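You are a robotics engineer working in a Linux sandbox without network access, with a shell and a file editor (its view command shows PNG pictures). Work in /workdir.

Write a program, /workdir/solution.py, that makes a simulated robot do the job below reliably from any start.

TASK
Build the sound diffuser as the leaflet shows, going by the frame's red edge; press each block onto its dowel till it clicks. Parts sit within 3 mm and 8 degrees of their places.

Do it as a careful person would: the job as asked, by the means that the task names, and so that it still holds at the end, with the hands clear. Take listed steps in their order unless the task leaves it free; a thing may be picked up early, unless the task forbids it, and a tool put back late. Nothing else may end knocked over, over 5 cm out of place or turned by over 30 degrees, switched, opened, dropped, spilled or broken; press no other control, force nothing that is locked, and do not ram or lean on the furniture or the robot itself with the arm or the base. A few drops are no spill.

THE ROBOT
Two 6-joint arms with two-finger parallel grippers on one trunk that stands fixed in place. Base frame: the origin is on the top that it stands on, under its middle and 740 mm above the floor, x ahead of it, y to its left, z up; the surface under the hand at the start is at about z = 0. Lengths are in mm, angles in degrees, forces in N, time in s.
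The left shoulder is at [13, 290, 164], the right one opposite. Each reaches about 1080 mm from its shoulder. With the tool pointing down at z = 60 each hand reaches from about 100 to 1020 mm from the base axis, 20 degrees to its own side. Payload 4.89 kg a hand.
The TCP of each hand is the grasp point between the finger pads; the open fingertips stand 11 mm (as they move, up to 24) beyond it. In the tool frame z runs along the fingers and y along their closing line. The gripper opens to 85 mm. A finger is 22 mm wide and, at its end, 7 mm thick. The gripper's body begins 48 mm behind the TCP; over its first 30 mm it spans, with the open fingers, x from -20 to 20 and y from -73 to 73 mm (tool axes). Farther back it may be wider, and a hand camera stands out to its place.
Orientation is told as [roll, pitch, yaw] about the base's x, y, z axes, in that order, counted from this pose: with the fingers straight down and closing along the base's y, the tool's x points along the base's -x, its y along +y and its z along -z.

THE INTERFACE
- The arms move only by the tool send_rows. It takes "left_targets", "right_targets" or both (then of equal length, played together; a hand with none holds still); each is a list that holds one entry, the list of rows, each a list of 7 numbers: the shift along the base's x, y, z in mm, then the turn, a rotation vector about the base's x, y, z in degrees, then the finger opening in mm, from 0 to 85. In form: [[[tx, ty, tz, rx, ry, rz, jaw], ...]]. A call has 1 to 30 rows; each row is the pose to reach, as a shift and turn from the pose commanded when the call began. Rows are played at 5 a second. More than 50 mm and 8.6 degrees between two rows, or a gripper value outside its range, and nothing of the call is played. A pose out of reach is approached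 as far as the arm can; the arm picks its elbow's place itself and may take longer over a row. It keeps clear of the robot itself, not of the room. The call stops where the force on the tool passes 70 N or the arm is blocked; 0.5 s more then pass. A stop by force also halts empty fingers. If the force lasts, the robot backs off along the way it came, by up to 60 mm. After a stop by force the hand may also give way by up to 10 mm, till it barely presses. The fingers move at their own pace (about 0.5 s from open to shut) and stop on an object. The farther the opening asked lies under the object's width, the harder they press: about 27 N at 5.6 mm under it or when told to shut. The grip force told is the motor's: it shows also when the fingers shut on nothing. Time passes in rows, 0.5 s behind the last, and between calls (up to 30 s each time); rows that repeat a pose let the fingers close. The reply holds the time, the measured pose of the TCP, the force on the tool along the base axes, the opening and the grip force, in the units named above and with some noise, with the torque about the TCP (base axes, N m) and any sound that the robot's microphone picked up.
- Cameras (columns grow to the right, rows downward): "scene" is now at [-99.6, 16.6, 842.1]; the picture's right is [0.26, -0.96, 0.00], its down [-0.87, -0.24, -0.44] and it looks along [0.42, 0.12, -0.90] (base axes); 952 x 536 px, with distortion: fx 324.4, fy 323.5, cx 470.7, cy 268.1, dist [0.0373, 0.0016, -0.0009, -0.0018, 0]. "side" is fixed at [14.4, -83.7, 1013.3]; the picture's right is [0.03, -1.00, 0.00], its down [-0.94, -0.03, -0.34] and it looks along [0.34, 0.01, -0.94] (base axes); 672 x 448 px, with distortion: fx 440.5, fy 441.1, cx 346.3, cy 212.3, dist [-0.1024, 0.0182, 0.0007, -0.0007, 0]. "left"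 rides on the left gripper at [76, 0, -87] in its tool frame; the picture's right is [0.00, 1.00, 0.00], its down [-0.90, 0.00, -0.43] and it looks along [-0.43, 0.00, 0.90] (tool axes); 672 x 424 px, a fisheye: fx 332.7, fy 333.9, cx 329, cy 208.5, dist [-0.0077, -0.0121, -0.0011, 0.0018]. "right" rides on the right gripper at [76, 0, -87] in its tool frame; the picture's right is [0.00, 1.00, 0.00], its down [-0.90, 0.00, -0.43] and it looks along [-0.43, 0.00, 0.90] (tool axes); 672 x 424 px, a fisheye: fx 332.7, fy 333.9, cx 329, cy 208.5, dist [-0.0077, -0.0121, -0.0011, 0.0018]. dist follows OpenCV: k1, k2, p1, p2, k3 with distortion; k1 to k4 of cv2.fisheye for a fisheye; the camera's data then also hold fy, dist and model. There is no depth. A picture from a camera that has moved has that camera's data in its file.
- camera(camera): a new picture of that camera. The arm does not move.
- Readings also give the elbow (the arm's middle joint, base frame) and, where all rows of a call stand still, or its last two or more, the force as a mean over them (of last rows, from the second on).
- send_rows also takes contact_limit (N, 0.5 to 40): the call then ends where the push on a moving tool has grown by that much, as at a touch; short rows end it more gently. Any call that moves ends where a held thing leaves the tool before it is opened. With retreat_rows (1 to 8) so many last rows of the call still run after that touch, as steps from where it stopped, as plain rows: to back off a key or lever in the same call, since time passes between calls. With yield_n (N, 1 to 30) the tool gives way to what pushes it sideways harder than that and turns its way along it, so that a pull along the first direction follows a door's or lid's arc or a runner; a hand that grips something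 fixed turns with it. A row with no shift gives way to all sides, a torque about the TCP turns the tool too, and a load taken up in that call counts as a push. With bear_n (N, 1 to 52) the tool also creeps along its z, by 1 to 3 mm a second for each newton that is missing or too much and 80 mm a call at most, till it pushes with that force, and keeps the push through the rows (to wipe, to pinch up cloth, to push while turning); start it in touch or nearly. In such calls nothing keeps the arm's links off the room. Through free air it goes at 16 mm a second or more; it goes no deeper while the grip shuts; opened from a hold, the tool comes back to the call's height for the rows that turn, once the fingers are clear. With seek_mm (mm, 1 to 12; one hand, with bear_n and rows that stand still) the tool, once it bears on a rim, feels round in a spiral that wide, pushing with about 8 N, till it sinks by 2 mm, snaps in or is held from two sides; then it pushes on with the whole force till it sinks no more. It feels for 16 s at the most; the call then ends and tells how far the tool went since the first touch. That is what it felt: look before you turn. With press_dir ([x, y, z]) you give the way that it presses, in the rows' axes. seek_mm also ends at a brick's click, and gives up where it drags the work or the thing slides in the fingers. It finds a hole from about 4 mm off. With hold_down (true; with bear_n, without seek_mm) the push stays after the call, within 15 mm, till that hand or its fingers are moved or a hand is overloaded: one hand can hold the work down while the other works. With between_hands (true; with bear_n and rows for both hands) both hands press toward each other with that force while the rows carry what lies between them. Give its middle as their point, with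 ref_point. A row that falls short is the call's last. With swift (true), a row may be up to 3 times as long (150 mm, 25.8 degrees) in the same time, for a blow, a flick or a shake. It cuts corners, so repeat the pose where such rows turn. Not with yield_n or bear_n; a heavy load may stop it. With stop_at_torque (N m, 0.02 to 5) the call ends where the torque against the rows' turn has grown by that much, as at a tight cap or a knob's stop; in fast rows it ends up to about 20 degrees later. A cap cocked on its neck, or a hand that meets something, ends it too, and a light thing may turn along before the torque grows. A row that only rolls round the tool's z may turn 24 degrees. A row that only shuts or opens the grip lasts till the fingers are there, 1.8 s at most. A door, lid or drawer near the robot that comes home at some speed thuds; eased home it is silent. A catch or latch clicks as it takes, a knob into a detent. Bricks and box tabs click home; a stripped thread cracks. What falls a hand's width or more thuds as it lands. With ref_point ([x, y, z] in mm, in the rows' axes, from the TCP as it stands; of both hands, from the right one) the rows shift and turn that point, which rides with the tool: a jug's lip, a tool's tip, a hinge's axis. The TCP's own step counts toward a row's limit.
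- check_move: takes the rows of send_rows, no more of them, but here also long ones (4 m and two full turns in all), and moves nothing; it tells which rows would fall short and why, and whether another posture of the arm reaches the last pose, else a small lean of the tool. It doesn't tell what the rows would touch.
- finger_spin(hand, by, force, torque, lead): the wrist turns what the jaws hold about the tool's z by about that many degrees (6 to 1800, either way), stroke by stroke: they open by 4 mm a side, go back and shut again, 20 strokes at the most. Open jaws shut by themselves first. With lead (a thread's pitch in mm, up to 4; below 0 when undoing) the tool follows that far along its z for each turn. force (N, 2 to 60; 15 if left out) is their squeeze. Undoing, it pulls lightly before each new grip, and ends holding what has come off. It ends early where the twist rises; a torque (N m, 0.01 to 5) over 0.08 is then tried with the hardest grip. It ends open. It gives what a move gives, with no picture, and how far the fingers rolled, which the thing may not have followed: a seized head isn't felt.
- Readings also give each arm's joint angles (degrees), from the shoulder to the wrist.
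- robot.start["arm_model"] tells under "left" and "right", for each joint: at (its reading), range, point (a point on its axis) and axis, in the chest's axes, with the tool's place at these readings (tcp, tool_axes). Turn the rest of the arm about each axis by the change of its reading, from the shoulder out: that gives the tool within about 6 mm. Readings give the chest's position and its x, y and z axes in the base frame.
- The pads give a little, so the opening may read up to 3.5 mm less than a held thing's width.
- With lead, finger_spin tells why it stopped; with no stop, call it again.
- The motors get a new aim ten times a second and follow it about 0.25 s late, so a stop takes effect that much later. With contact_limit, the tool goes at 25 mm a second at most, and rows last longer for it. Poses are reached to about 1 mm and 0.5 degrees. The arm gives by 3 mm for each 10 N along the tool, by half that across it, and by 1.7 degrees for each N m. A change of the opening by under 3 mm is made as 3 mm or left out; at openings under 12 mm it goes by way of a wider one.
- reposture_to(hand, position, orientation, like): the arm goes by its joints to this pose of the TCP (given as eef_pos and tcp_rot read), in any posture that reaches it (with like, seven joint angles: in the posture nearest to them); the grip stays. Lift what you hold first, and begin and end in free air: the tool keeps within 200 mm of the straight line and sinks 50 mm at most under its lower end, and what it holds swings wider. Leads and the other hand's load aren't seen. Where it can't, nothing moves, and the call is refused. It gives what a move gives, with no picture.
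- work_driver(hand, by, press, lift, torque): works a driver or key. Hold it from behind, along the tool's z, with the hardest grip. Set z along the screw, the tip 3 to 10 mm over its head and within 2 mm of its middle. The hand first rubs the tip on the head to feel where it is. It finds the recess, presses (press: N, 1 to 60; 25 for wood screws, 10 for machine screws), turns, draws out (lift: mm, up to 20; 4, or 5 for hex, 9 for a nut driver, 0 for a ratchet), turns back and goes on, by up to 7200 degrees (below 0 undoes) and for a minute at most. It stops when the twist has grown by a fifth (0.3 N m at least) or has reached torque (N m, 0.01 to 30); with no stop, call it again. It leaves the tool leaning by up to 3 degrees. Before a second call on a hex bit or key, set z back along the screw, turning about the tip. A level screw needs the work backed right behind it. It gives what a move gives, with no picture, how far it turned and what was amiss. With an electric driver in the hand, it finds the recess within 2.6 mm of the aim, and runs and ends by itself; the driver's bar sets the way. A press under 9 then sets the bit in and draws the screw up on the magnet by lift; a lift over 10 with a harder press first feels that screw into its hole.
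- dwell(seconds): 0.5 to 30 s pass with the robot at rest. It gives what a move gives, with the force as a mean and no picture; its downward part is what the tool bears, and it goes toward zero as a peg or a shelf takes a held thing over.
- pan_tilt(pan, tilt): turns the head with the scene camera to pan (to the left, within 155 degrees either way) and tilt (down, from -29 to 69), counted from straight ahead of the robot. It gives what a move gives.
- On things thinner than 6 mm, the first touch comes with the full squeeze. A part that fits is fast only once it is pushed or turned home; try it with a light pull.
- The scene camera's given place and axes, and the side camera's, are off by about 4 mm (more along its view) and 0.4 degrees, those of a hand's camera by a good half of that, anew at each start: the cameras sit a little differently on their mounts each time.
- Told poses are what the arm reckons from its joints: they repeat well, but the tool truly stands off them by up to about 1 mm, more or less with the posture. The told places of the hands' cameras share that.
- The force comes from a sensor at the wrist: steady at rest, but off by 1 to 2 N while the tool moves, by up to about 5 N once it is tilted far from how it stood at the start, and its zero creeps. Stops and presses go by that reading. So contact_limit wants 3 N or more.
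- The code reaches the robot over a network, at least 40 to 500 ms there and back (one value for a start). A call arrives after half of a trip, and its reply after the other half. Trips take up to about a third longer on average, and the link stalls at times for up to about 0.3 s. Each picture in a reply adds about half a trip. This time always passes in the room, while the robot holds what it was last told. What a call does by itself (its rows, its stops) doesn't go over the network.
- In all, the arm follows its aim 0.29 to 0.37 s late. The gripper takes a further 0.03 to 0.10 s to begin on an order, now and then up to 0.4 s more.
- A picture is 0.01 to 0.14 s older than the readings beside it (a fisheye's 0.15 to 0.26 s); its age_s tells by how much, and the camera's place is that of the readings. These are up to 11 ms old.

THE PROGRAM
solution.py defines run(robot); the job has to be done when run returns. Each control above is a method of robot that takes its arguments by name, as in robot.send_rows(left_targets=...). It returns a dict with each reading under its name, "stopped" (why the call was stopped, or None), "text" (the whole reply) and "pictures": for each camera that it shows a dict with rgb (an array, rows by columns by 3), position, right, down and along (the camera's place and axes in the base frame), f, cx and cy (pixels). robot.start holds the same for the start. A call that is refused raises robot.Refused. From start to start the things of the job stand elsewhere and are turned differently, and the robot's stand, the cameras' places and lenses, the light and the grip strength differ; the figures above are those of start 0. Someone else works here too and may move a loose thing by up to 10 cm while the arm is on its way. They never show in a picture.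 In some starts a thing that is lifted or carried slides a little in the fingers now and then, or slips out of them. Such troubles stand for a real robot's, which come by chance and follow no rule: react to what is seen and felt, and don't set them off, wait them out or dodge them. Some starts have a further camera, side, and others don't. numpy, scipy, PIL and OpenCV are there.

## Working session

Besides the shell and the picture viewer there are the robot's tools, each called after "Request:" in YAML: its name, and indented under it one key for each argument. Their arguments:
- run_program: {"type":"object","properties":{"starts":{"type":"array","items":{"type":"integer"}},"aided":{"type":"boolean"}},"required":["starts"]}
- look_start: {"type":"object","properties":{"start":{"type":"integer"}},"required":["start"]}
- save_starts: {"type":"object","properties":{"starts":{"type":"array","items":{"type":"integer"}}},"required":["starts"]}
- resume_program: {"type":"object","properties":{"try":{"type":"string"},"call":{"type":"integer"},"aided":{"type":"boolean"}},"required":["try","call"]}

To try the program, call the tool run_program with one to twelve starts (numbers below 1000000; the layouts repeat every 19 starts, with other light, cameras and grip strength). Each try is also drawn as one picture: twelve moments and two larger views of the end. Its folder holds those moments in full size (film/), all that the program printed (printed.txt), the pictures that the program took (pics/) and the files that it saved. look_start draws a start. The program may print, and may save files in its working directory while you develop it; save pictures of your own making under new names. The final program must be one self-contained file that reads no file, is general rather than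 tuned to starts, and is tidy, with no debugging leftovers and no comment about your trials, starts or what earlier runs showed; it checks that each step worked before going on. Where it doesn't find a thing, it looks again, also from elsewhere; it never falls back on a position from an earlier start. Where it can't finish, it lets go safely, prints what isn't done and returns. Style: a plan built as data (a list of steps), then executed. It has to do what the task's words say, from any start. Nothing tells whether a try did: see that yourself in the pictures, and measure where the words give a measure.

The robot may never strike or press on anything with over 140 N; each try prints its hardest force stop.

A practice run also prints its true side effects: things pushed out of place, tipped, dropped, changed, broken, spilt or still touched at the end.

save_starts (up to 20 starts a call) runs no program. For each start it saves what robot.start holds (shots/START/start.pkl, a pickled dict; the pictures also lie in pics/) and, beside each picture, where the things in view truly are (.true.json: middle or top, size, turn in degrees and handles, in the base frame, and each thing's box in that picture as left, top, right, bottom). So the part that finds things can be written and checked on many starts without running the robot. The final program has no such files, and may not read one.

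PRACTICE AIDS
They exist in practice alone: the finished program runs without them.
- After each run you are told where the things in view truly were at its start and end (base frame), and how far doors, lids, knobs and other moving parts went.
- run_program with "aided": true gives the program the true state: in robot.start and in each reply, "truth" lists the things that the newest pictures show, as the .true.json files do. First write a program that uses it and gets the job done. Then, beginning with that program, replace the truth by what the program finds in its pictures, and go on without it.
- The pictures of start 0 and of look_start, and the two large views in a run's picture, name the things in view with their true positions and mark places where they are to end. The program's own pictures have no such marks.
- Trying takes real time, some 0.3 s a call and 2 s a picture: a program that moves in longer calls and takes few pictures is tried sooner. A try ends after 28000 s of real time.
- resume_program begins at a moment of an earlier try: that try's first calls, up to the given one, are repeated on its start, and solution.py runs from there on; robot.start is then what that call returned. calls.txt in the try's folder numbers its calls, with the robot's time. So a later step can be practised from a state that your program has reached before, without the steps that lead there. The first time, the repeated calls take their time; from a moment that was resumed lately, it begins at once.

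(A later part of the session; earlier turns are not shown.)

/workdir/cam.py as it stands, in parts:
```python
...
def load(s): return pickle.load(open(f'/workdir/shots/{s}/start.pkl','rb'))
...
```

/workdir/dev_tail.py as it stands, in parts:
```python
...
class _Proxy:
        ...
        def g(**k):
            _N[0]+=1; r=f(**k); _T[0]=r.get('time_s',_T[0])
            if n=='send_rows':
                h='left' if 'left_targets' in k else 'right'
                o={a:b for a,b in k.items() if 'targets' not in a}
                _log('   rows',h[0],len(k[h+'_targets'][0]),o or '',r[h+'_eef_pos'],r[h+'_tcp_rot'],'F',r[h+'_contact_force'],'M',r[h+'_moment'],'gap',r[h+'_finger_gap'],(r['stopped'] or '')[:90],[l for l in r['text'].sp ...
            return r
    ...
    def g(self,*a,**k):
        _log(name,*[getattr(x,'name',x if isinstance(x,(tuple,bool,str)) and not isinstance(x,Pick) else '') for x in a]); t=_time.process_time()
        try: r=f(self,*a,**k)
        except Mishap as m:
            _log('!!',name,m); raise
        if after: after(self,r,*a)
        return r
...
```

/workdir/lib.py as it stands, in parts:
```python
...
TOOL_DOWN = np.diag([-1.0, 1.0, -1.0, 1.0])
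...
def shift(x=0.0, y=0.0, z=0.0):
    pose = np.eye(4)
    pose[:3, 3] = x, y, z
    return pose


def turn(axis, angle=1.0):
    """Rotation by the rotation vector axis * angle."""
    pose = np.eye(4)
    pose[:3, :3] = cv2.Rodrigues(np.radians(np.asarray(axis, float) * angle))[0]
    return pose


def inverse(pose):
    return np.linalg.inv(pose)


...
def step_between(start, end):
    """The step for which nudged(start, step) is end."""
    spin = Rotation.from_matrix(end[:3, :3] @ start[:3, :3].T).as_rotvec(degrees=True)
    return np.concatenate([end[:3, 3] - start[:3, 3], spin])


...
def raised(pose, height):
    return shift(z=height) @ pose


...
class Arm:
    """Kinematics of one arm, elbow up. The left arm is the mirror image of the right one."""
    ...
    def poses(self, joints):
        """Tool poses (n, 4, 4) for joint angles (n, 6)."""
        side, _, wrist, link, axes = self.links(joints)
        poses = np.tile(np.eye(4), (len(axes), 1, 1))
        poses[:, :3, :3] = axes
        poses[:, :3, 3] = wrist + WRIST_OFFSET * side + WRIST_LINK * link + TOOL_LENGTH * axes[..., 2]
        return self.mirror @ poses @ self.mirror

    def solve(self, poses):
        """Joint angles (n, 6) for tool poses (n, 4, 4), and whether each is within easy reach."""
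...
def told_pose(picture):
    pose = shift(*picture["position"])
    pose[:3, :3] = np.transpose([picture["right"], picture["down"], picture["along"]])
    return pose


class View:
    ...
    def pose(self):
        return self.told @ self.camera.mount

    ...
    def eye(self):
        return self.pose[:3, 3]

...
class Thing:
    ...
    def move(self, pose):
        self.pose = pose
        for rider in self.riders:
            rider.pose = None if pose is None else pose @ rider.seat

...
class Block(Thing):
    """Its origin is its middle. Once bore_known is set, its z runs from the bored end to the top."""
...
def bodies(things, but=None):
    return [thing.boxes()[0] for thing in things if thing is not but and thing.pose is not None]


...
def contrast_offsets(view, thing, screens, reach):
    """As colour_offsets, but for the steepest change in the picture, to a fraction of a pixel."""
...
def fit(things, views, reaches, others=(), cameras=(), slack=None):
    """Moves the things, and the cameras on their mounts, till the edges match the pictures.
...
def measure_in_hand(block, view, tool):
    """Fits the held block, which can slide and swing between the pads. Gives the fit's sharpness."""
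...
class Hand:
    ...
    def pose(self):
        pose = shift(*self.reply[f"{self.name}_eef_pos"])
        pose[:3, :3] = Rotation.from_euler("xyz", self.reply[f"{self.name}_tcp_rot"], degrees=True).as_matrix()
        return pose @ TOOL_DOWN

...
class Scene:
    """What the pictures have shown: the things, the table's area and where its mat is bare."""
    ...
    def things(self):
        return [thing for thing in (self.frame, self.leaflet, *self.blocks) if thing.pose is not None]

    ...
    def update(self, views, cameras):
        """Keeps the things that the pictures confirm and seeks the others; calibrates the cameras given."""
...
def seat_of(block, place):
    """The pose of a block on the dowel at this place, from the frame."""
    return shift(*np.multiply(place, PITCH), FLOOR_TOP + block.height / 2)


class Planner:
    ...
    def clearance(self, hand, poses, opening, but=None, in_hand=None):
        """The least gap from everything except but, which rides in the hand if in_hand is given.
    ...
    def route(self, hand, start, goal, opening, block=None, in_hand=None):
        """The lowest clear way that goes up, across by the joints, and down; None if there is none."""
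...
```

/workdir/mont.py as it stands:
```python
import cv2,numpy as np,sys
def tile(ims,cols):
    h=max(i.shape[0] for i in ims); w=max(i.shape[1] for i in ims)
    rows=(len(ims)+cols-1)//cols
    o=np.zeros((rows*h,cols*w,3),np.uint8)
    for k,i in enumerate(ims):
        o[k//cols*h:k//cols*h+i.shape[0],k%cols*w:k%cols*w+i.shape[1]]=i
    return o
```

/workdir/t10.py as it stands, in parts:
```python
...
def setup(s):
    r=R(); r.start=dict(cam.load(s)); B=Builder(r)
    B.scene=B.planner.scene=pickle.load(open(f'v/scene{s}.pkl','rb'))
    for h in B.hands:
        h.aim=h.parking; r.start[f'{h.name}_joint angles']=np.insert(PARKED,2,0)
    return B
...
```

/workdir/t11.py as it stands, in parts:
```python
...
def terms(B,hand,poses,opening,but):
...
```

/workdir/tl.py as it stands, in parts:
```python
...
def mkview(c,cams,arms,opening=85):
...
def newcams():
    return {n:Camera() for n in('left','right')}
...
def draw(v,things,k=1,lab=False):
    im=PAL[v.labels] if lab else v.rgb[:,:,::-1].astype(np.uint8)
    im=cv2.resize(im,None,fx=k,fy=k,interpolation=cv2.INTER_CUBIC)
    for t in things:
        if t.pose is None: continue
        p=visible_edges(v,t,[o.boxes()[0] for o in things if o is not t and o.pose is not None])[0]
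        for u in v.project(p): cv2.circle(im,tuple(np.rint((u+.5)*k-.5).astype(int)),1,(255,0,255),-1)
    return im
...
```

```bash
cd /workdir && cat tl.py t10.py t11.py; head -20 runs/008_start0/calls.txt | cut -c1-200; cat runs/008_start0/pics/006_left.json; cat shots/0/pics/000_left.true.json | head -c 1500
```

```text
from lib import *
import cam
from mont import tile
np.set_printoptions(precision=2,suppress=True,linewidth=170)
PAL=np.array([[0,0,0],[90,160,90],[90,70,70],[255,255,255],[0,0,255],[150,230,250],[0,130,255],[200,200,0],[30,60,120]],np.uint8)
def mkview(c,cams,arms,opening=85):
    v=View(c,cams[c['name']]); v.name=c['name']; v.file=c.get('file')
    boxes=[];J={n:PARKED for n in arms}
    if c['name']!='scene':
        C=shift(76,0,-87); C[:3,:3]=np.transpose([[0,1,0],[-.903,0,-.4297],[-.4297,0,.903]])
        tool=v.told@inverse(C); v.tool=tool
        boxes=[(tool@p,h) for p,h in hand_boxes(opening)[:7]]
        J[c['name']]=arms[c['name']].solve([tool])[0][0]
    B=[arms[n].balls(J[n][None])[0] for n in arms]
    v.blank(boxes,np.vstack([b[0][0] for b in B]),np.concatenate([b[1] for b in B]))
    return v
def newcams():
    return {n:Camera() for n in('left','right')}
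def getviews(s):
    st=cam.load(s); arms={n:Arm(n,st) for n in('left','right')}; cams=newcams()
    return [mkview(c,cams,arms) for k,c in enumerate(cam.survey(s)) if k not in(0,7,14)],cams
def draw(v,things,k=1,lab=False):
    im=PAL[v.labels] if lab else v.rgb[:,:,::-1].astype(np.uint8)
    im=cv2.resize(im,None,fx=k,fy=k,interpolation=cv2.INTER_CUBIC)
    for t in things:
        if t.pose is None: continue
        p=visible_edges(v,t,[o.boxes()[0] for o in things if o is not t and o.pose is not None])[0]
        for u in v.project(p): cv2.circle(im,tuple(np.rint((u+.5)*k-.5).astype(int)),1,(255,0,255),-1)
    return im
def loadfit(s):
    import pickle
    views,cams=getviews(s); P,M=pickle.load(open(f'/workdir/v/fit{s}.pkl','rb'))
    for n in M: cams[n].mount=M[n]
    things=[]
    for n,p in P:
        t=new_frame() if n=='frame' else new_leaflet() if n=='leaflet' else Block(n.split()[0])
        t.pose=p; things.append(t)
    return views,cams,things
from tl import *
import sys,time,pickle
class R:
    class Refused(Exception): pass
def setup(s):
    r=R(); r.start=dict(cam.load(s)); B=Builder(r)
    B.scene=B.planner.scene=pickle.load(open(f'v/scene{s}.pkl','rb'))
    for h in B.hands:
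        h.aim=h.parking; r.start[f'{h.name}_joint angles']=np.insert(PARKED,2,0)
    return B
if __name__=='__main__':
  for s,k in ((1,3),(2,2),(3,2),(4,3),(13,3),(17,1),(18,3),(2,0),(8,0),(12,0)):
    B=setup(s); sc=B.scene; b=sc.blocks[k]
    for o in sc.blocks[:k]: o.pose=None
    G=side_grasps(b,range(-165,181,15)); P=b.pose@G; u=(P[:,2,2]<-.3)&(np.abs(P[:,2,1])<.75); P=P[u]
    print(s,b.colour,b.pose[:3,3].round(),'axis',b.pose[:3,2],len(P),'picks',len(B.planner.picks(b,G)),'top',len(B.planner.picks(b,top_grasps(b))),'near',sorted((round(float(box_gaps(b.pose[None],b.half,stacked(o.boxes()[:1]),60)[0,0])),o.name[:2]) for o in sc.things() if o is not b)[:2])
    for h in B.hands:
        J,ok=h.arm.solve(P); g=B.planner.clearance(h,P,55,b)
        T=stacked(sc.boxes(b)+[BOARDS]); pa=stacked(hand_boxes(55)); gh=box_gaps(P[:,None]@pa[0],pa[1],T).min((1,2))
        i=g.argmax(); print('    ',h.name,'reach',ok.sum(),'best %.1f'%g.max(),'hand-only ok',(gh>3).sum(),'both',((gh>3)&ok).sum(),'all',(g>3).sum(),J[i].round())
from t10 import *
def terms(B,hand,poses,opening,but):
    joints,_=hand.arm.solve(poses); root,forearm,wrist=hand.arm.balls(joints); sc=B.scene
    th=stacked(sc.boxes(but)+[BOARDS]); hp=stacked(HEAD_POST); parts=stacked(hand_boxes(opening))
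    other=[o for o in B.hands if o is not hand][0]
    idle=[(np.broadcast_to(c,(len(poses),*c.shape[1:])),r) for c,r in other.arm.balls(PARKED[None])]
    T={'hand':box_gaps(poses[:,None]@parts[0],parts[1],th)}
    for n,(c,r) in zip(('root','fore','wrist'),((root[0][:,4:],root[1][4:]),forearm,wrist)):
        T[n+'-thing']=point_gaps(c,th)-r[:,None]-4; T[n+'-post']=point_gaps(c,hp)-r[:,None]-4
    for n,(c,r) in zip(('root','fore','idle'),(root,forearm,idle[0])): T['hand-'+n]=point_gaps(apply_each(inverse(poses),c),parts)-r[:,None]-4
    for n,((c,r),(o,z)) in zip(['wrist-root']+['idle%d'%i for i in range(6)],((wrist,root),*itertools.product((forearm,wrist),idle))): T[n]=np.linalg.norm(c[:,:,None]-o[:,None],axis=-1)-r[:,None]-z-4
    return {n:t.min((1,2)) for n,t in T.items()},joints
if __name__=='__main__':
  for s,k in ((1,3),(2,2),(4,3),(17,1),(18,3)):
    B=setup(s); sc=B.scene; b=sc.blocks[k]
    for o in sc.blocks[:k]: o.pose=None
    G=side_grasps(b,range(-165,181,15)); P=b.pose@G; P=P[(P[:,2,2]<-.3)&(np.abs(P[:,2,1])<.75)]
    print(s,b.pose[:3,3].round(),b.pose[:3,2],[(o.name[:2],o.pose[:3,3].round().tolist()) for o in sc.blocks if o is not b and o.pose is not None and distance(o.pose,b.pose)[0]<150])
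    for h in B.hands:
        T,J=terms(B,h,P,55,b); m=np.min(list(T.values()),0); seen=set()
        for i in np.argsort(-m):
            key=tuple(P[i,:3,:3].round(1).ravel())
            if key in seen: continue
            seen.add(key)
            print('   ',h.name,P[i,:3,2],J[i].round(),h.arm.solve(P[i:i+1])[1],{n:round(t[i]) for n,t in T.items() if t[i]<8})
            if len(seen)==3: break
1 2.5 s send_rows
2 4.9 s send_rows
3 9.5 s send_rows
4 13.6 s send_rows
5 13.8 s camera
6 18.2 s send_rows
7 18.4 s camera
8 22.8 s send_rows
9 23.0 s camera
10 26.2 s send_rows
11 26.4 s camera
12 31.2 s send_rows
13 31.4 s camera
14 36.2 s send_rows
15 36.4 s camera
16 42.6 s send_rows
17 44.4 s send_rows
18 49.7 s send_rows
19 51.6 s send_rows
20 51.9 s camera
{"position": [299.2, 208.6, 386.8], "right": [-1.0, 0.0011, -0.0007], "down": [0.0007, 0.9047, 0.4261], "along": [0.0012, 0.4261, -0.9047], "f": 332.7, "cx": 329.0, "cy": 208.5, "fy": 333.9, "dist": [-0.0077, -0.0121, -0.0011, 0.0018], "model": "fisheye", "age_s": 0.239}{"time_s": 0.0, "things": [{"name": "diffuser frame", "centre": [325.0, 40.0, 18.0], "size": [180.0, 180.0, 35.0], "yaw": -98.0, "tilt": 0, "foot_top_z": [0.0, 35.0], "box": [188, -157, 416, -36]}, {"name": "cream diffuser block", "centre": [234.0, 213.0, 28.0], "size": [45.0, 45.0, 40.0], "yaw": -99.0, "tilt": 0, "foot_top_z": [8.0, 48.0], "box": [424, -151, 445, -145]}, {"name": "cream diffuser block", "centre": [242.0, -132.0, 28.0], "size": [45.0, 45.0, 40.0], "yaw": -95.0, "tilt": 0, "foot_top_z": [8.0, 48.0], "box": [143, -141, 188, -120]}, {"name": "orange diffuser block", "centre": [233.0, 311.0, 31.0], "size": [45.0, 45.0, 68.0], "yaw": 4.0, "tilt": 90, "foot_top_z": [8.0, 53.0], "box": [496, -133, 542, -107]}, {"name": "orange diffuser block",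 "centre": [394.0, -143.0, 31.0], "size": [45.0, 45.0, 68.0], "yaw": 33.0, "tilt": 90, "foot_top_z": [8.0, 53.0], "box": [85, -105, 200, 0]}, {"name": "teal diffuser block", "centre": [327.0, 212.0, 56.0], "size": [45.0, 45.0, 96.0], "yaw": -87.0, "tilt": 0, "foot_top_z": [8.0, 104.0], "box": [410, -154, 536, -67]}, {"name": "teal diffuser block", "centre": [319.0, -198.0, 31.0], "size": [45.0, 45.0, 96.0], "yaw": -100.0, "tilt": 90, "foot_top_z": [8.0, 53.0], "box": [45, -138, 179, -32]}, {"name": "brown diffuser block", "centre": [370.0, 294.0, 31.0], "size": [45.0, 45.0, 124.0], "yaw": 120.0, "tilt": 90, "foot_top_z": [8.0, 53.0], "box": [439, -139, 605, 13]}, {"name": "brown diffuser block", "centre": [400.0, -218.0, 70.0],
```

```bash
cd /workdir && cat > rl.py <<'E'
# read a dev run: pictures paired with the TCP pose of the last move
from tl import *
import re,json,glob,os
def tcp(p,r):
    m=shift(*p); m[:3,:3]=Rotation.from_euler('xyz',r,degrees=True).as_matrix(); return m@TOOL_DOWN
def pics(run):
    moves={}
    for l in open(run+'/log.txt'):
        m=re.match(r'(\d+) t\d+\s+rows (\w) \d+ (\{.*?\})? ?(\[.*?\]) (\[.*?\]) F.*gap ([\d.]+)',l)
        if m: moves[int(m[1])]=(m[2],tcp(eval(m[4]),eval(m[5])),float(m[6]))
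    calls=[int(l.split()[0]) for l in open(run+'/calls.txt') if 'camera' in l]
    fs=[f for f in sorted(glob.glob(run+'/pics/*.json')) if not os.path.basename(f).startswith('000') and 'true' not in f]
    out=[]
    for n,f in zip(calls,fs):
        name=f.split('_')[-1][:-5]; k=max([c for c in moves if c<n and moves[c][0]==name[0]])
        c=json.load(open(f)); c['name']=name; c['file']=f[:-5]+'.png'; c['tcp']=moves[k][1]; c['gap']=moves[k][2]; c['call']=n
        out.append(c)
    return out
def rgb(c):
    c['rgb']=cv2.imread(c['file'])[:,:,::-1]; return c
E
cat > t12.py <<'E'
from rl import *
P=pics('runs/008_start0')
for name in('left','right'):
    C=[c for c in P if c['name']==name][:60]
    L=[inverse(c['tcp'])@told_pose(c) for c in C]
    A=np.vstack([np.hstack([np.eye(3),c['tcp'][:3,:3].T]) for c in C]); b=np.concatenate([l[:3,3] for l in L])
    x=np.linalg.lstsq(A,b,rcond=1e-2)[0]; print(name,len(C),x,'res',np.abs(A@x-b).reshape(-1,3).max(0),(A@x-b).reshape(-1,3).std(0))
    for c,l in list(zip(C,L))[:24]:
        print('   ',c['call'],c['tcp'][:3,3],'yaw %.0f'%np.degrees(np.arctan2(-c['tcp'][1,0],-c['tcp'][0,0])),l[:3,3],step_between(L[1],l)[3:])
E
python t12.py
```

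```text
left 6 [ 75.61   0.08 -43.07  -0.3   -0.88  43.26] res [0.22 0.28 0.27] [0.12 0.17 0.17]
    5 [299.6 284.7 300.3] yaw 90 [ 76.55   0.25 -86.1 ] [-0.07 -0.06  0.02]
    7 [279.8 285.  329.6] yaw 0 [ 75.85  -0.78 -86.44] [-0. -0.  0.]
    9 [299.4 285.1 300.1] yaw -90 [ 74.95   0.06 -86.61] [ 0.07 -0.06 -0.02]
    11 [300.2  49.9 250. ] yaw -90 [ 74.8   -0.34 -86.34] [ 0.03 -0.01 -0.04]
    13 [299.9  50.2 300.2] yaw 0 [ 76.05  -0.72 -86.13] [-0.02  0.09 -0.01]
    15 [299.9  50.  250.3] yaw 90 [ 76.5   0.2 -86.4] [-0.07 -0.02  0.02]
right 60 [ 75.77   0.07 -43.17  -0.08   1.24  43.11] res [0.41 0.88 0.32] [0.19 0.24 0.13]
    20 [ 300.  -184.6  300.3] yaw -90 [ 76.9   -0.05 -86.13] [ 0.04 -0.07  0.09]
    22 [ 279.9 -185.3  330.3] yaw 0 [ 75.9    1.43 -86.  ] [-0.  0.  0.]
    24 [ 300.1 -184.9  299.8] yaw 90 [ 74.35   0.51 -86.33] [ 0.01 -0.02 -0.02]
    26 [300.2  49.9 249.9] yaw 90 [ 74.55   0.28 -86.23] [-0.   -0.03 -0.1 ]
    28 [300.2  50.  300.3] yaw -0 [ 75.7   1.2 -86.5] [ 0.02  0.07 -0.07]
    30 [299.4  49.8 250.1] yaw -90 [ 76.95  -0.05 -86.37] [ 0.04 -0.04 -0.03]
    32 [234.4 212.1 121.4] yaw -9 [ 76.28   1.08 -86.3 ] [ 0.03 -0.02 -0.01]
    34 [233.4 214.8 120.6] yaw -9 [ 75.78   1.33 -86.33] [ 0.06  0.03 -0.01]
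    39 [234.  214.8  85.6] yaw -9 [ 75.8    1.34 -86.01] [ 0.01  0.01 -0.02]
    41 [369.4  31.9 100.9] yaw -8 [ 75.94   1.46 -86.23] [ 0.06  0.02 -0.01]
    58 [ 241.9 -129.8  121.6] yaw -5 [ 75.84   1.48 -86.32] [ 0.02  0.03 -0.07]
    60 [ 243.1 -130.1  119.9] yaw -5 [ 75.76   1.37 -86.54] [ 0.04  0.02 -0.06]
    65 [ 242.8 -130.1   85.1] yaw -5 [ 76.23   1.12 -85.97] [ 0.02 -0.02 -0.06]
    68 [286.7  95.5 119.1] yaw 171 [ 75.39  -1.1  -86.13] [-0.03 -0.11 -0.04]
    76 [285.1  93.1  80.8] yaw 172 [ 75.38  -1.25 -86.13] [-0.02 -0.11 -0.04]
    85 [286.1  93.   80.4] yaw 171 [ 75.22  -0.99 -86.3 ] [-0.02 -0.06 -0.02]
    92 [286.5  91.7  82.1] yaw 171 [ 75.41  -1.08 -86.16] [ 0.06 -0.11 -0.09]
    100 [285.1  92.9  80.6] yaw 171 [ 75.22  -1.33 -86.06] [ 0.05 -0.14 -0.06]
    104 [284.9  92.5  81.1] yaw 172 [ 75.13  -0.98 -86.19] [ 0.07 -0.03 -0.04]
    109 [285.7  90.8  81.3] yaw 171 [ 75.31  -1.47 -86.33] [ 0.04 -0.1  -0.05]
    117 [287.7  92.4  82.9] yaw 171 [ 75.6   -1.28 -86.09] [-0.   -0.08 -0.03]
    125 [285.   93.3  81.6] yaw 171 [ 75.45  -1.42 -86.36] [-0.03 -0.1  -0.08]
    133 [284.5  90.3  81.5] yaw 171 [ 75.48  -1.23 -86.36] [ 0.01 -0.13 -0.09]
    141 [ 564.9 -266.5   73.4] yaw 100 [ 74.36  -0.21 -86.4 ] [-0.05 -0.06 -0.07]
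```

```bash
cd /workdir && cat > t13.py <<'E'
from rl import *
import pickle
P=pics('runs/008_start0'); st=cam.load(0); arms={n:Arm(n,st) for n in('left','right')}
for mode in('told','tcp'):
    cams=newcams(); lens={}
    def mk(c):
        v=mkview(rgb(c),cams,arms,min(c['gap'],85))
        lens.setdefault(c['name'],inverse(c['tcp'])@told_pose(c))
        if mode=='tcp': v.told=c['tcp']@lens[c['name']]
        return v
    views=[mk(c) for c in P[:12]]
    sc=Scene(); sc.update(views,list(cams.values()))
    off=np.concatenate([contrast_offsets(v,t,bodies(sc.things(),t),2)[2] for v in views for t in [sc.frame]+sc.blocks])
    print(mode,'mad',np.nanmedian(np.abs(off)),{n:step_between(np.eye(4),c.mount) for n,c in cams.items()},sc.frame.pose[:3,3])
    for n in cams: print('   lens',(lens[n]@cams[n].mount)[:3,3])
    for call,g in((41,shift(-.8,0,23.3)@turn(X,180)),(68,shift(-.8,0,22)@turn(X,180)),(76,shift(-.8,0,22)@turn(X,180)),(92,shift(-.8,0,22)@turn(X,180))):
        c=[c for c in P if c['call']==call][0]; v=mk(c); b=Block('cream'); b.pose=c['tcp']@g
        m=measure_in_hand(b,v,c['tcp']); f=sc.frame; p0=f.pose
        if call>41 and not f.riders:
            r=Block('cream'); r.seat=seat_of(r,(1,0)); f.riders.append(r); f.move(f.pose)
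        fit([f],[v],(10,6,3,2,2),[f,b]+f.riders,slack=[5,5,1,.1,.1,3])
        print('  ',call,'%.2f'%m,(inverse(c['tcp'])@b.pose)[:3,3],'frame',f.pose[:3,3],'yaw %.2f'%np.degrees(np.arctan2(f.pose[1,0],f.pose[0,0])),'block-in-frame',(inverse(f.pose)@b.pose)[:3,3])
        if mode=='tcp' and call in(41,76): cv2.imwrite(f'v/m{call}.png',draw(v,[f,b]+f.riders,2))
E
python t13.py
```

```text
told mad 0.35377340018749237 {'left': array([ 1.33, -0.33,  1.71, -0.08, -0.01,  0.14]), 'right': array([ 0.09,  1.52,  0.41, -0.17, -0.11, -0.12])} [324.7   40.1    0.01]
   lens [ 76.11   1.58 -84.42]
   lens [ 75.35   0.03 -86.42]
   41 0.87 [-0.81  1.76 24.24] frame [324.82  41.29  -0.85] yaw -8.40 block-in-frame [46.32 -1.02 77.51]
   68 0.80 [-1.15 -0.56 22.97] frame [323.06  40.75  -0.96] yaw -8.51 block-in-frame [-45.24  49.35  97.09]
   76 0.86 [-1.2  -0.67 23.05] frame [323.03  40.77  -0.9 ] yaw -8.59 block-in-frame [-46.58  46.77  58.63]
   92 0.84 [-1.13 -0.71 22.95] frame [323.17  40.56  -1.04] yaw -8.55 block-in-frame [-45.09  45.91  60.16]
tcp mad 0.265477791428566 {'left': array([ 1.46, -0.32,  1.2 , -0.19, -0.14,  0.05]), 'right': array([ 0.26,  2.98,  0.02, -0.12, -0.  , -0.2 ])} [325.27  39.84   0.  ]
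   lens [ 76.32   1.71 -84.88]
   lens [ 74.21   0.2  -87.4 ]
   41 0.88 [-1.1   0.66 23.35] frame [325.11  40.23  -0.05] yaw -8.39 block-in-frame [46.19 -1.11 77.59]
   68 0.81 [-0.64  0.65 22.14] frame [323.45  39.43  -0.15] yaw -8.56 block-in-frame [-45.36  49.36  97.11]
   76 0.87 [-0.68  0.69 22.24] frame [323.44  39.31   0.02] yaw -8.61 block-in-frame [-46.67  46.78  58.52]
   92 0.87 [-0.65  0.58 22.15] frame [323.48  39.08  -0.02] yaw -8.58 block-in-frame [-45.13  46.01  59.96]
```

View /workdir/v/m76.png

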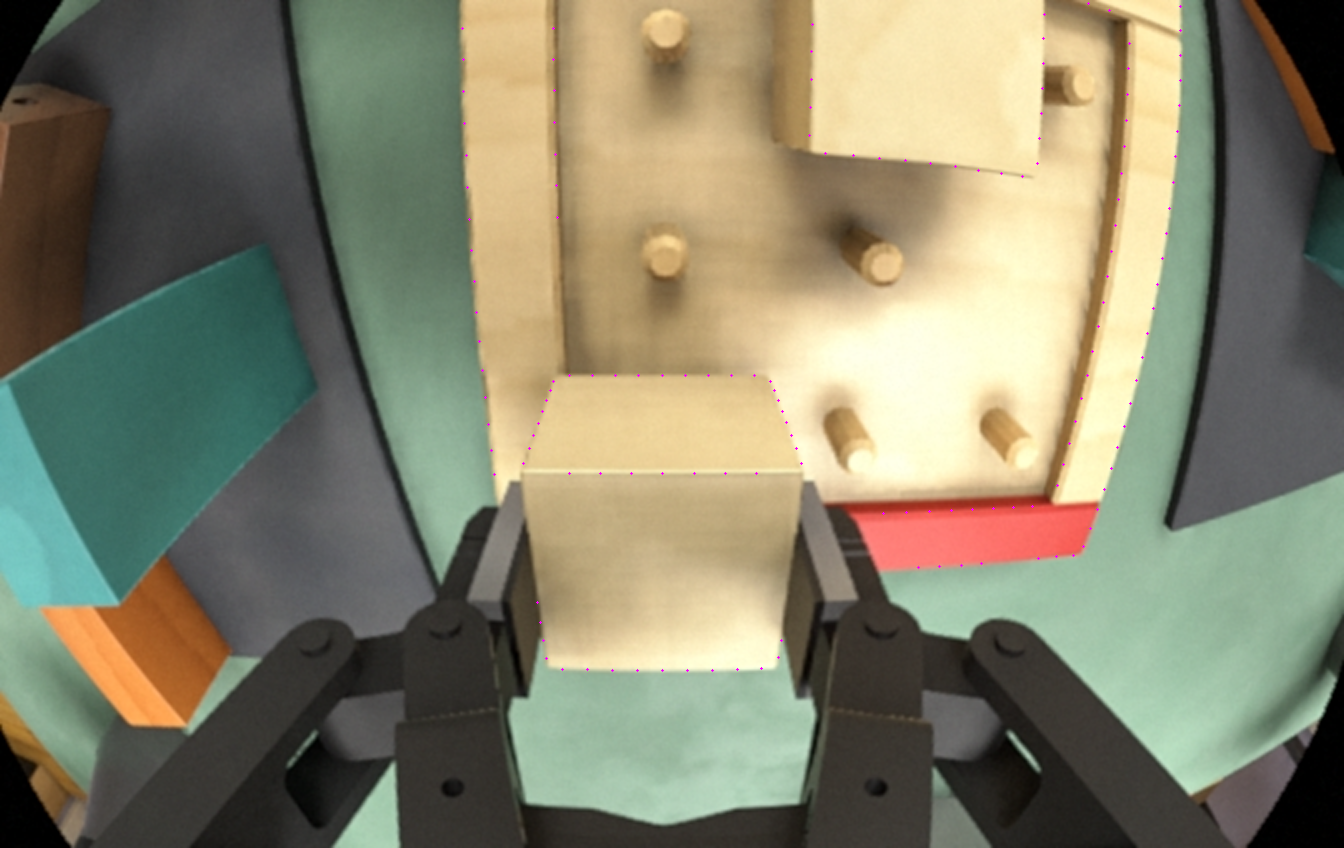

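```bash
cd /workdir && cat > solution.py <<'E'
def run(robot):
    def show(tag,r):
        print(tag,r['time_s'],r['right_eef_pos'],r['right_tcp_rot'],'F',r['right_contact_force'],r['right_finger_gap'],r['stopped'],[l for l in r['text'].splitlines() if not l.startswith(('left','right_','chest','time','head'))])
    show('start',robot.start)
    r=robot.send_rows(right_targets=[[[0,0,0,0,0,0,30]]*3],bear_n=16,seek_mm=3); show('seek',r)
    r=robot.dwell(seconds=0.5); show('dwell',r)
    r=robot.send_rows(right_targets=[[[0,0,0,0,0,0,58]]*3]); show('open',r)
E
```

```text
(no output)
```

Request:
resume_program:
  try: "008_start0"
  call: 115

```text
start 0: the program ran to its end; ended at 233 s after 3 calls; force stops 0; side effects: none; picture: runs/009_start0/film.png
truly, at the start (base frame, mm): diffuser frame middle [325.0, 40.0, 18.0], turned -98.0 degrees; cream diffuser block middle [234.0, 213.0, 28.0], turned -99.0 degrees; cream diffuser block middle [242.0, -132.0, 28.0], turned -95.0 degrees; orange diffuser block middle [233.0, 311.0, 31.0], turned 4.0 degrees; orange diffuser block middle [394.0, -143.0, 31.0], turned 33.0 degrees; teal diffuser block middle [327.0, 212.0, 56.0], turned -87.0 degrees; teal diffuser block middle [319.0, -198.0, 31.0], turned -100.0 degrees; brown diffuser block middle [370.0, 294.0, 31.0], turned 120.0 degrees; brown diffuser block middle [400.0, -218.0, 70.0], turned -94.0 degrees; diffuser leaflet middle [580.0, 55.0, 133.0], turned -89.0 degrees; second block board middle [330.0, -175.0, 4.0], turned -90.0 degrees
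truly, at the end (base frame, mm): diffuser frame middle [325.0, 40.0, 18.0], turned -99.0 degrees; cream diffuser block middle [371.0, 33.0, 35.0], turned -99.0 degrees; cream diffuser block middle [286.0, 92.0, 35.0], turned 81.0 degrees; orange diffuser block middle [233.0, 311.0, 31.0], turned 16.0 degrees; orange diffuser block middle [394.0, -143.0, 31.0], turned 31.0 degrees; teal diffuser block middle [327.0, 212.0, 56.0], turned -87.0 degrees; teal diffuser block middle [319.0, -198.0, 31.0], turned -98.0 degrees; brown diffuser block middle [370.0, 294.0, 31.0], turned 141.0 degrees; brown diffuser block middle [400.0, -218.0, 70.0], turned -94.0 degrees; first block board middle [323.0, 255.0, 4.0], turned -91.0 degrees; second block board middle [330.0, -175.0, 4.0], turned -90.0 degrees; diffuser leaflet middle [580.0, 55.0, 133.0], turned -89.0 degrees
start 222.5 [287.6, 93.4, 75.7] [-0.4, -0.4, 171.4] F [-1.0, -0.2, 0.4] 44.9 stopped in row 7 (right hand): the force on the tool changed by as much as was asked; the commanded pose now lies on the row's line, as far along as the tool got ["right joints allow a turn about the tool's z of: [290.0, -50.0]", "stopped in row 7 (right hand): the force on the tool changed by as much as was asked; the commanded pose now lies on the row's line, as far along as the tool got"]
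seek 229.6 [286.1, 92.3, 56.9] [-0.1, -0.5, 171.4] F [1.3, -0.3, 1.7] 44.9 stopped in row 3 (right hand): it sank and bears again, or is held from two sides; the commanded pose is now the measured one ["right joints allow a turn about the tool's z of: [290.0, -50.0]", 'the right tool went since the first touch: [-1.5, -0.6, -18.8]', 'heard: snap', 'stopped in row 3 (right hand): it sank and bears again, or is held from two sides; the commanded pose is now the measured one']
dwell 230.9 [286.1, 92.3, 56.9] [-0.1, -0.5, 171.4] F [0.5, -0.6, 0.3] 44.9 None []
open 232.6 [286.1, 92.3, 56.9] [-0.1, -0.5, 171.4] F [0.2, -0.5, -0.1] 58.0 None ["right joints allow a turn about the tool's z of: [290.0, -50.0]"]
```

```bash
cd /workdir && cat > solution.py <<'E'
import numpy as np
def run(robot):
    f=open('log.txt','w'); c=np.zeros(6)
    def go(d,n=2,**k):
        nonlocal c
        d=np.array(d,float); c=c+d
        rows=[[*map(float,d*min((i+1)/(n-1),1)),30] for i in range(n)]
        r=robot.send_rows(right_targets=[rows],**k)
        print(c.round(1).tolist(),r['right_eef_pos'],r['right_tcp_rot'],r['right_joint angles'],file=f,flush=True)
    go([0,0,40,0,0,0],4)
    for ax in(0,1):
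        for s in [.3]*6+[-.3]*8+[.3]*2:
            d=np.zeros(6); d[ax]=s; go(d)
        print(file=f)
    for s in [.2]*5+[-.2]*7+[.2]*2: go([0,0,0,0,0,s])
    print(file=f)
    for i in range(6): go([0,0,-2,0,0,0])
    for i in range(3): go([0,0,4,0,0,0])
    print(file=f)
    for d in([3,0,0],[-3,0,0],[-3,0,0],[3,0,0],[0,3,0],[0,-3,0],[0,-3,0],[0,3,0],[0,0,8],[0,0,-8],[0,0,-8],[0,0,8]): go(d+[0,0,0])
E
```

```text
(no output)
```

Request:
resume_program:
  try: "008_start0"
  call: 115

```text
start 0: the program ran to its end; ended at 313 s after 68 calls; force stops 0; side effects: df cream1 is still touched; picture: runs/010_start0/film.png
truly, at the start (base frame, mm): diffuser frame middle [325.0, 40.0, 18.0], turned -98.0 degrees; cream diffuser block middle [234.0, 213.0, 28.0], turned -99.0 degrees; cream diffuser block middle [242.0, -132.0, 28.0], turned -95.0 degrees; orange diffuser block middle [233.0, 311.0, 31.0], turned 4.0 degrees; orange diffuser block middle [394.0, -143.0, 31.0], turned 33.0 degrees; teal diffuser block middle [327.0, 212.0, 56.0], turned -87.0 degrees; teal diffuser block middle [319.0, -198.0, 31.0], turned -100.0 degrees; brown diffuser block middle [370.0, 294.0, 31.0], turned 120.0 degrees; brown diffuser block middle [400.0, -218.0, 70.0], turned -94.0 degrees; diffuser leaflet middle [580.0, 55.0, 133.0], turned -89.0 degrees; second block board middle [330.0, -175.0, 4.0], turned -90.0 degrees
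truly, at the end (base frame, mm): diffuser frame middle [324.0, 40.0, 18.0], turned -98.0 degrees; cream diffuser block middle [370.0, 33.0, 35.0], turned -98.0 degrees; cream diffuser block middle [288.0, 93.0, 94.0], turned 81.0 degrees; orange diffuser block middle [233.0, 311.0, 31.0], turned 16.0 degrees; orange diffuser block middle [394.0, -143.0, 31.0], turned 31.0 degrees; teal diffuser block middle [327.0, 212.0, 56.0], turned -87.0 degrees; teal diffuser block middle [319.0, -198.0, 31.0], turned -98.0 degrees; brown diffuser block middle [370.0, 294.0, 31.0], turned 141.0 degrees; brown diffuser block middle [400.0, -218.0, 70.0], turned -94.0 degrees; first block board middle [323.0, 255.0, 4.0], turned -91.0 degrees; diffuser leaflet middle [580.0, 55.0, 133.0], turned -89.0 degrees; second block board middle [330.0, -175.0, 4.0], turned -90.0 degrees
```

```bash
cd /workdir && cat runs/010_start0/log.txt
```

```text
[0.0, 0.0, 40.0, 0.0, 0.0, 0.0] [287.8, 92.7, 116.0] [-0.4, -0.3, 171.4] [52.0, 15.8, 0.0, 107.5, 123.5, 89.5, -119.3]
[0.3, 0.0, 40.0, 0.0, 0.0, 0.0] [287.8, 92.7, 115.9] [-0.4, -0.3, 171.4] [52.0, 15.8, 0.0, 107.5, 123.5, 89.5, -119.3]
[0.6, 0.0, 40.0, 0.0, 0.0, 0.0] [288.7, 92.8, 116.1] [-0.4, -0.3, 171.4] [52.0, 15.9, 0.0, 107.4, 123.5, 89.5, -119.4]
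[0.9, 0.0, 40.0, 0.0, 0.0, 0.0] [288.7, 92.8, 116.1] [-0.4, -0.3, 171.4] [52.0, 15.9, 0.0, 107.4, 123.5, 89.5, -119.4]
[1.2, 0.0, 40.0, 0.0, 0.0, 0.0] [288.7, 92.8, 116.1] [-0.4, -0.3, 171.4] [52.0, 15.9, 0.0, 107.4, 123.5, 89.5, -119.4]
[1.5, 0.0, 40.0, 0.0, 0.0, 0.0] [289.7, 93.2, 115.6] [-0.4, -0.3, 171.4] [51.9, 16.0, 0.0, 107.3, 123.5, 89.5, -119.5]
[1.8, 0.0, 40.0, 0.0, 0.0, 0.0] [289.6, 93.2, 115.7] [-0.4, -0.3, 171.4] [51.9, 16.0, 0.0, 107.3, 123.5, 89.5, -119.5]
[1.5, 0.0, 40.0, 0.0, 0.0, 0.0] [289.6, 93.2, 115.7] [-0.4, -0.3, 171.4] [51.9, 16.0, 0.0, 107.3, 123.5, 89.5, -119.5]
[1.2, 0.0, 40.0, 0.0, 0.0, 0.0] [289.6, 93.2, 115.7] [-0.4, -0.3, 171.4] [51.9, 16.0, 0.0, 107.3, 123.5, 89.5, -119.5]
[0.9, 0.0, 40.0, 0.0, 0.0, 0.0] [289.0, 92.9, 116.2] [-0.4, -0.3, 171.4] [51.9, 15.9, 0.0, 107.3, 123.4, 89.5, -119.4]
[0.6, 0.0, 40.0, 0.0, 0.0, 0.0] [289.0, 92.9, 116.2] [-0.4, -0.3, 171.4] [51.9, 15.9, 0.0, 107.3, 123.4, 89.5, -119.4]
[0.3, 0.0, 40.0, 0.0, 0.0, 0.0] [287.8, 92.9, 116.2] [-0.4, -0.3, 171.4] [52.0, 15.8, 0.0, 107.4, 123.5, 89.5, -119.4]
[-0.0, 0.0, 40.0, 0.0, 0.0, 0.0] [287.9, 92.9, 116.1] [-0.4, -0.3, 171.4] [52.0, 15.8, 0.0, 107.4, 123.5, 89.5, -119.4]
[-0.3, 0.0, 40.0, 0.0, 0.0, 0.0] [287.9, 92.8, 116.1] [-0.4, -0.3, 171.4] [52.0, 15.8, 0.0, 107.4, 123.5, 89.5, -119.4]
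[-0.6, 0.0, 40.0, 0.0, 0.0, 0.0] [287.9, 92.8, 116.2] [-0.4, -0.3, 171.4] [52.0, 15.8, 0.0, 107.4, 123.5, 89.5, -119.4]
[-0.3, 0.0, 40.0, 0.0, 0.0, 0.0] [287.9, 92.8, 116.1] [-0.4, -0.3, 171.4] [52.0, 15.8, 0.0, 107.4, 123.5, 89.5, -119.4]
[-0.0, 0.0, 40.0, 0.0, 0.0, 0.0] [287.9, 92.8, 116.1] [-0.4, -0.3, 171.4] [52.0, 15.8, 0.0, 107.4, 123.5, 89.5, -119.4]

[-0.0, 0.3, 40.0, 0.0, 0.0, 0.0] [287.9, 92.8, 116.1] [-0.4, -0.3, 171.4] [52.0, 15.8, 0.0, 107.4, 123.5, 89.5, -119.4]
[-0.0, 0.6, 40.0, 0.0, 0.0, 0.0] [287.9, 93.7, 115.9] [-0.4, -0.3, 171.4] [52.1, 15.9, 0.0, 107.3, 123.5, 89.5, -119.3]
[-0.0, 0.9, 40.0, 0.0, 0.0, 0.0] [287.9, 93.7, 115.9] [-0.4, -0.3, 171.4] [52.1, 15.9, 0.0, 107.3, 123.5, 89.5, -119.3]
[-0.0, 1.2, 40.0, 0.0, 0.0, 0.0] [287.9, 93.7, 115.9] [-0.4, -0.3, 171.4] [52.1, 15.9, 0.0, 107.3, 123.5, 89.5, -119.3]
[-0.0, 1.5, 40.0, 0.0, 0.0, 0.0] [287.9, 93.7, 115.9] [-0.4, -0.3, 171.4] [52.1, 15.9, 0.0, 107.3, 123.5, 89.5, -119.3]
[-0.0, 1.8, 40.0, 0.0, 0.0, 0.0] [287.6, 94.6, 115.6] [-0.4, -0.3, 171.4] [52.2, 16.1, 0.0, 107.2, 123.4, 89.5, -119.2]
[-0.0, 1.5, 40.0, 0.0, 0.0, 0.0] [287.6, 94.6, 115.6] [-0.4, -0.3, 171.4] [52.2, 16.0, 0.0, 107.2, 123.4, 89.5, -119.2]
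[-0.0, 1.2, 40.0, 0.0, 0.0, 0.0] [287.7, 94.0, 116.0] [-0.4, -0.3, 171.4] [52.1, 16.0, 0.0, 107.3, 123.4, 89.5, -119.2]
[-0.0, 0.9, 40.0, 0.0, 0.0, 0.0] [287.7, 94.0, 116.0] [-0.4, -0.3, 171.4] [52.1, 16.0, 0.0, 107.3, 123.4, 89.5, -119.2]
[-0.0, 0.6, 40.0, 0.0, 0.0, 0.0] [287.9, 93.0, 116.3] [-0.4, -0.3, 171.4] [52.0, 15.9, 0.0, 107.4, 123.5, 89.5, -119.3]
[-0.0, 0.3, 40.0, 0.0, 0.0, 0.0] [287.9, 93.0, 116.3] [-0.4, -0.3, 171.4] [52.0, 15.9, 0.0, 107.4, 123.5, 89.5, -119.3]
[-0.0, -0.0, 40.0, 0.0, 0.0, 0.0] [287.9, 93.0, 116.3] [-0.4, -0.3, 171.4] [52.0, 15.9, 0.0, 107.4, 123.5, 89.5, -119.3]
[-0.0, -0.3, 40.0, 0.0, 0.0, 0.0] [287.9, 93.0, 116.3] [-0.4, -0.3, 171.4] [52.0, 15.9, 0.0, 107.4, 123.5, 89.5, -119.3]
[-0.0, -0.6, 40.0, 0.0, 0.0, 0.0] [288.2, 92.1, 116.0] [-0.4, -0.3, 171.4] [52.0, 15.8, 0.0, 107.5, 123.5, 89.5, -119.4]
[-0.0, -0.3, 40.0, 0.0, 0.0, 0.0] [288.2, 92.2, 116.0] [-0.4, -0.3, 171.4] [52.0, 15.8, 0.0, 107.5, 123.5, 89.5, -119.4]
[-0.0, -0.0, 40.0, 0.0, 0.0, 0.0] [288.0, 93.2, 115.6] [-0.4, -0.3, 171.4] [52.0, 15.9, 0.0, 107.4, 123.5, 89.6, -119.3]

[-0.0, -0.0, 40.0, 0.0, 0.0, 0.2] [288.1, 93.3, 115.6] [-0.4, -0.3, 171.4] [52.0, 15.9, 0.0, 107.4, 123.5, 89.5, -119.3]
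[-0.0, -0.0, 40.0, 0.0, 0.0, 0.4] [287.7, 93.2, 116.5] [-0.4, -0.3, 171.9] [52.0, 15.8, 0.0, 107.4, 123.4, 89.5, -119.8]
[-0.0, -0.0, 40.0, 0.0, 0.0, 0.6] [287.7, 93.2, 116.4] [-0.4, -0.3, 171.9] [52.0, 15.8, 0.0, 107.4, 123.4, 89.5, -119.8]
[-0.0, -0.0, 40.0, 0.0, 0.0, 0.8] [287.7, 93.2, 116.4] [-0.4, -0.3, 171.9] [52.0, 15.8, 0.0, 107.4, 123.4, 89.5, -119.8]
[-0.0, -0.0, 40.0, 0.0, 0.0, 1.0] [287.7, 93.2, 116.3] [-0.4, -0.3, 172.4] [52.0, 15.9, 0.0, 107.4, 123.4, 89.5, -120.3]
[-0.0, -0.0, 40.0, 0.0, 0.0, 0.8] [287.7, 93.2, 116.3] [-0.4, -0.3, 172.4] [52.0, 15.8, 0.0, 107.4, 123.4, 89.5, -120.3]
[-0.0, -0.0, 40.0, 0.0, 0.0, 0.6] [287.7, 93.2, 116.1] [-0.4, -0.3, 171.9] [52.0, 15.9, 0.0, 107.4, 123.4, 89.5, -119.8]
[-0.0, -0.0, 40.0, 0.0, 0.0, 0.4] [287.7, 93.2, 116.1] [-0.4, -0.3, 171.9] [52.0, 15.9, 0.0, 107.4, 123.4, 89.5, -119.8]
[-0.0, -0.0, 40.0, 0.0, 0.0, 0.2] [287.7, 93.2, 116.0] [-0.4, -0.3, 171.4] [52.0, 15.9, 0.0, 107.4, 123.4, 89.5, -119.3]
[-0.0, -0.0, 40.0, 0.0, 0.0, 0.0] [287.7, 93.2, 116.0] [-0.4, -0.3, 171.4] [52.0, 15.9, 0.0, 107.4, 123.4, 89.5, -119.3]
[-0.0, -0.0, 40.0, 0.0, 0.0, -0.2] [287.7, 93.2, 116.0] [-0.4, -0.3, 171.4] [52.0, 15.9, 0.0, 107.4, 123.4, 89.5, -119.3]
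[-0.0, -0.0, 40.0, 0.0, 0.0, -0.4] [287.9, 93.1, 115.9] [-0.4, -0.3, 170.9] [52.0, 15.9, 0.0, 107.4, 123.5, 89.5, -118.8]
[-0.0, -0.0, 40.0, 0.0, 0.0, -0.2] [287.9, 93.1, 115.9] [-0.4, -0.3, 170.9] [52.0, 15.9, 0.0, 107.4, 123.5, 89.5, -118.8]
[-0.0, -0.0, 40.0, 0.0, 0.0, 0.0] [287.9, 93.1, 115.7] [-0.4, -0.3, 171.4] [52.0, 15.9, 0.0, 107.4, 123.5, 89.5, -119.3]

[-0.0, -0.0, 38.0, 0.0, 0.0, 0.0] [287.8, 93.0, 114.3] [-0.4, -0.3, 171.4] [52.0, 16.0, 0.0, 107.5, 123.7, 89.5, -119.3]
[-0.0, -0.0, 36.0, 0.0, 0.0, 0.0] [288.0, 93.2, 112.5] [-0.4, -0.3, 171.4] [52.0, 16.2, 0.0, 107.7, 124.0, 89.5, -119.3]
[-0.0, -0.0, 34.0, 0.0, 0.0, 0.0] [288.0, 93.1, 110.1] [-0.4, -0.3, 171.4] [52.0, 16.3, 0.0, 107.8, 124.3, 89.5, -119.3]
[-0.0, -0.0, 32.0, 0.0, 0.0, 0.0] [288.0, 93.2, 108.1] [-0.4, -0.3, 171.4] [52.0, 16.5, 0.0, 108.0, 124.6, 89.5, -119.3]
[-0.0, -0.0, 30.0, 0.0, 0.0, 0.0] [287.9, 93.1, 106.0] [-0.4, -0.3, 171.4] [52.0, 16.7, 0.0, 108.1, 125.0, 89.5, -119.3]
[-0.0, -0.0, 28.0, 0.0, 0.0, 0.0] [287.7, 93.1, 104.2] [-0.4, -0.3, 171.4] [52.0, 16.8, 0.0, 108.2, 125.2, 89.5, -119.3]
[-0.0, -0.0, 32.0, 0.0, 0.0, 0.0] [287.9, 93.2, 107.8] [-0.4, -0.3, 171.4] [52.0, 16.5, 0.0, 108.0, 124.6, 89.5, -119.3]
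[-0.0, -0.0, 36.0, 0.0, 0.0, 0.0] [287.8, 93.1, 111.6] [-0.4, -0.3, 171.4] [52.0, 16.2, 0.0, 107.7, 124.1, 89.5, -119.3]
[-0.0, -0.0, 40.0, 0.0, 0.0, 0.0] [287.9, 93.1, 116.1] [-0.4, -0.3, 171.4] [52.0, 15.9, 0.0, 107.4, 123.4, 89.5, -119.3]

[3.0, -0.0, 40.0, 0.0, 0.0, 0.0] [291.1, 92.9, 115.8] [-0.4, -0.3, 171.4] [51.8, 16.0, 0.0, 107.2, 123.4, 89.5, -119.6]
[0.0, -0.0, 40.0, 0.0, 0.0, 0.0] [287.9, 93.0, 115.7] [-0.4, -0.3, 171.4] [52.0, 15.9, 0.0, 107.4, 123.5, 89.5, -119.3]
[-3.0, -0.0, 40.0, 0.0, 0.0, 0.0] [285.0, 92.4, 116.7] [-0.4, -0.3, 171.4] [52.2, 15.6, 0.0, 107.7, 123.5, 89.5, -119.1]
[0.0, -0.0, 40.0, 0.0, 0.0, 0.0] [288.2, 93.1, 116.5] [-0.4, -0.3, 171.4] [52.0, 15.8, 0.0, 107.4, 123.4, 89.5, -119.3]
[0.0, 3.0, 40.0, 0.0, 0.0, 0.0] [287.9, 95.5, 116.1] [-0.4, -0.3, 171.4] [52.2, 16.1, 0.0, 107.0, 123.3, 89.5, -119.2]
[0.0, 0.0, 40.0, 0.0, 0.0, 0.0] [288.0, 92.9, 115.8] [-0.4, -0.3, 171.4] [52.0, 15.9, 0.0, 107.5, 123.5, 89.5, -119.3]
[0.0, -3.0, 40.0, 0.0, 0.0, 0.0] [287.7, 89.6, 116.8] [-0.4, -0.3, 171.4] [51.8, 15.4, 0.0, 107.9, 123.5, 89.5, -119.5]
[0.0, 0.0, 40.0, 0.0, 0.0, 0.0] [287.8, 92.6, 116.1] [-0.4, -0.3, 171.4] [52.0, 15.8, 0.0, 107.4, 123.4, 89.5, -119.3]
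[0.0, 0.0, 48.0, 0.0, 0.0, 0.0] [287.8, 92.7, 124.4] [-0.4, -0.3, 171.4] [52.0, 15.2, 0.0, 106.9, 122.3, 89.5, -119.3]
[0.0, 0.0, 40.0, 0.0, 0.0, 0.0] [287.9, 92.8, 116.4] [-0.4, -0.3, 171.4] [52.0, 15.8, 0.0, 107.4, 123.4, 89.5, -119.3]
[0.0, 0.0, 32.0, 0.0, 0.0, 0.0] [288.0, 92.7, 107.9] [-0.4, -0.3, 171.4] [52.0, 16.5, 0.0, 108.0, 124.7, 89.5, -119.3]
[0.0, 0.0, 40.0, 0.0, 0.0, 0.0] [288.0, 92.8, 116.1] [-0.4, -0.3, 171.4] [52.0, 15.8, 0.0, 107.5, 123.5, 89.5, -119.3]
```

```bash
cd /workdir && cat > t14.py <<'E'
from t11 import *
B=setup(0); B.scene.certain=False; h=B.hands[0]
st=shift(300,50,250)@turn(Z,-90)@TOOL_DOWN
print(h.arm.solve([st]),B.planner.route(h,st,h.parking,85) is None)
for level in(310,410,510):
    ends=[raised(p,max(level-p[2,3],0)) for p in(st,h.parking)]; J,r=h.arm.solve(ends)
    ac=h.arm.poses(np.linspace(*J,30)); g=B.planner.clearance(h,ac,85); print(level,r,g.round())
    T,_=terms(B,h,ac,85,None); print({n:round(t.min()) for n,t in T.items() if t.min()<25})
E
python t14.py
```

```text
(array([[ 48.25,   4.04, 100.09, 104.13,  90.  , 138.25]]), array([ True])) True
310 [ True  True] [30. 30. 30. 30. 30. 30. 30. 30. 30. 30. 30. 30. 30. 30. 29. 18.  8. -2. 15. 28. 21.  5.  2.  6. 20. 30. 30. 30. 30. 30.]
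{'wrist-post': 22}
410 [ True  True] [30. 30. 30. 30. 30. 30. 30. 30. 30. 30. 30. 30. 30. 30. 19.  9. -1. 14. 30. 22. 14.  4. 10. 15. 30. 30. 30. 30. 30. 30.]
{}
510 [ True  True] [30. 30. 30. 30. 30. 30. 30. 30. 30. 30. 30. 30. 30. 23. 12.  4.  8. 25. 28. 24.  8. 11. 15. 23. 30. 30. 30. 30. 30. 30.]
{}
```

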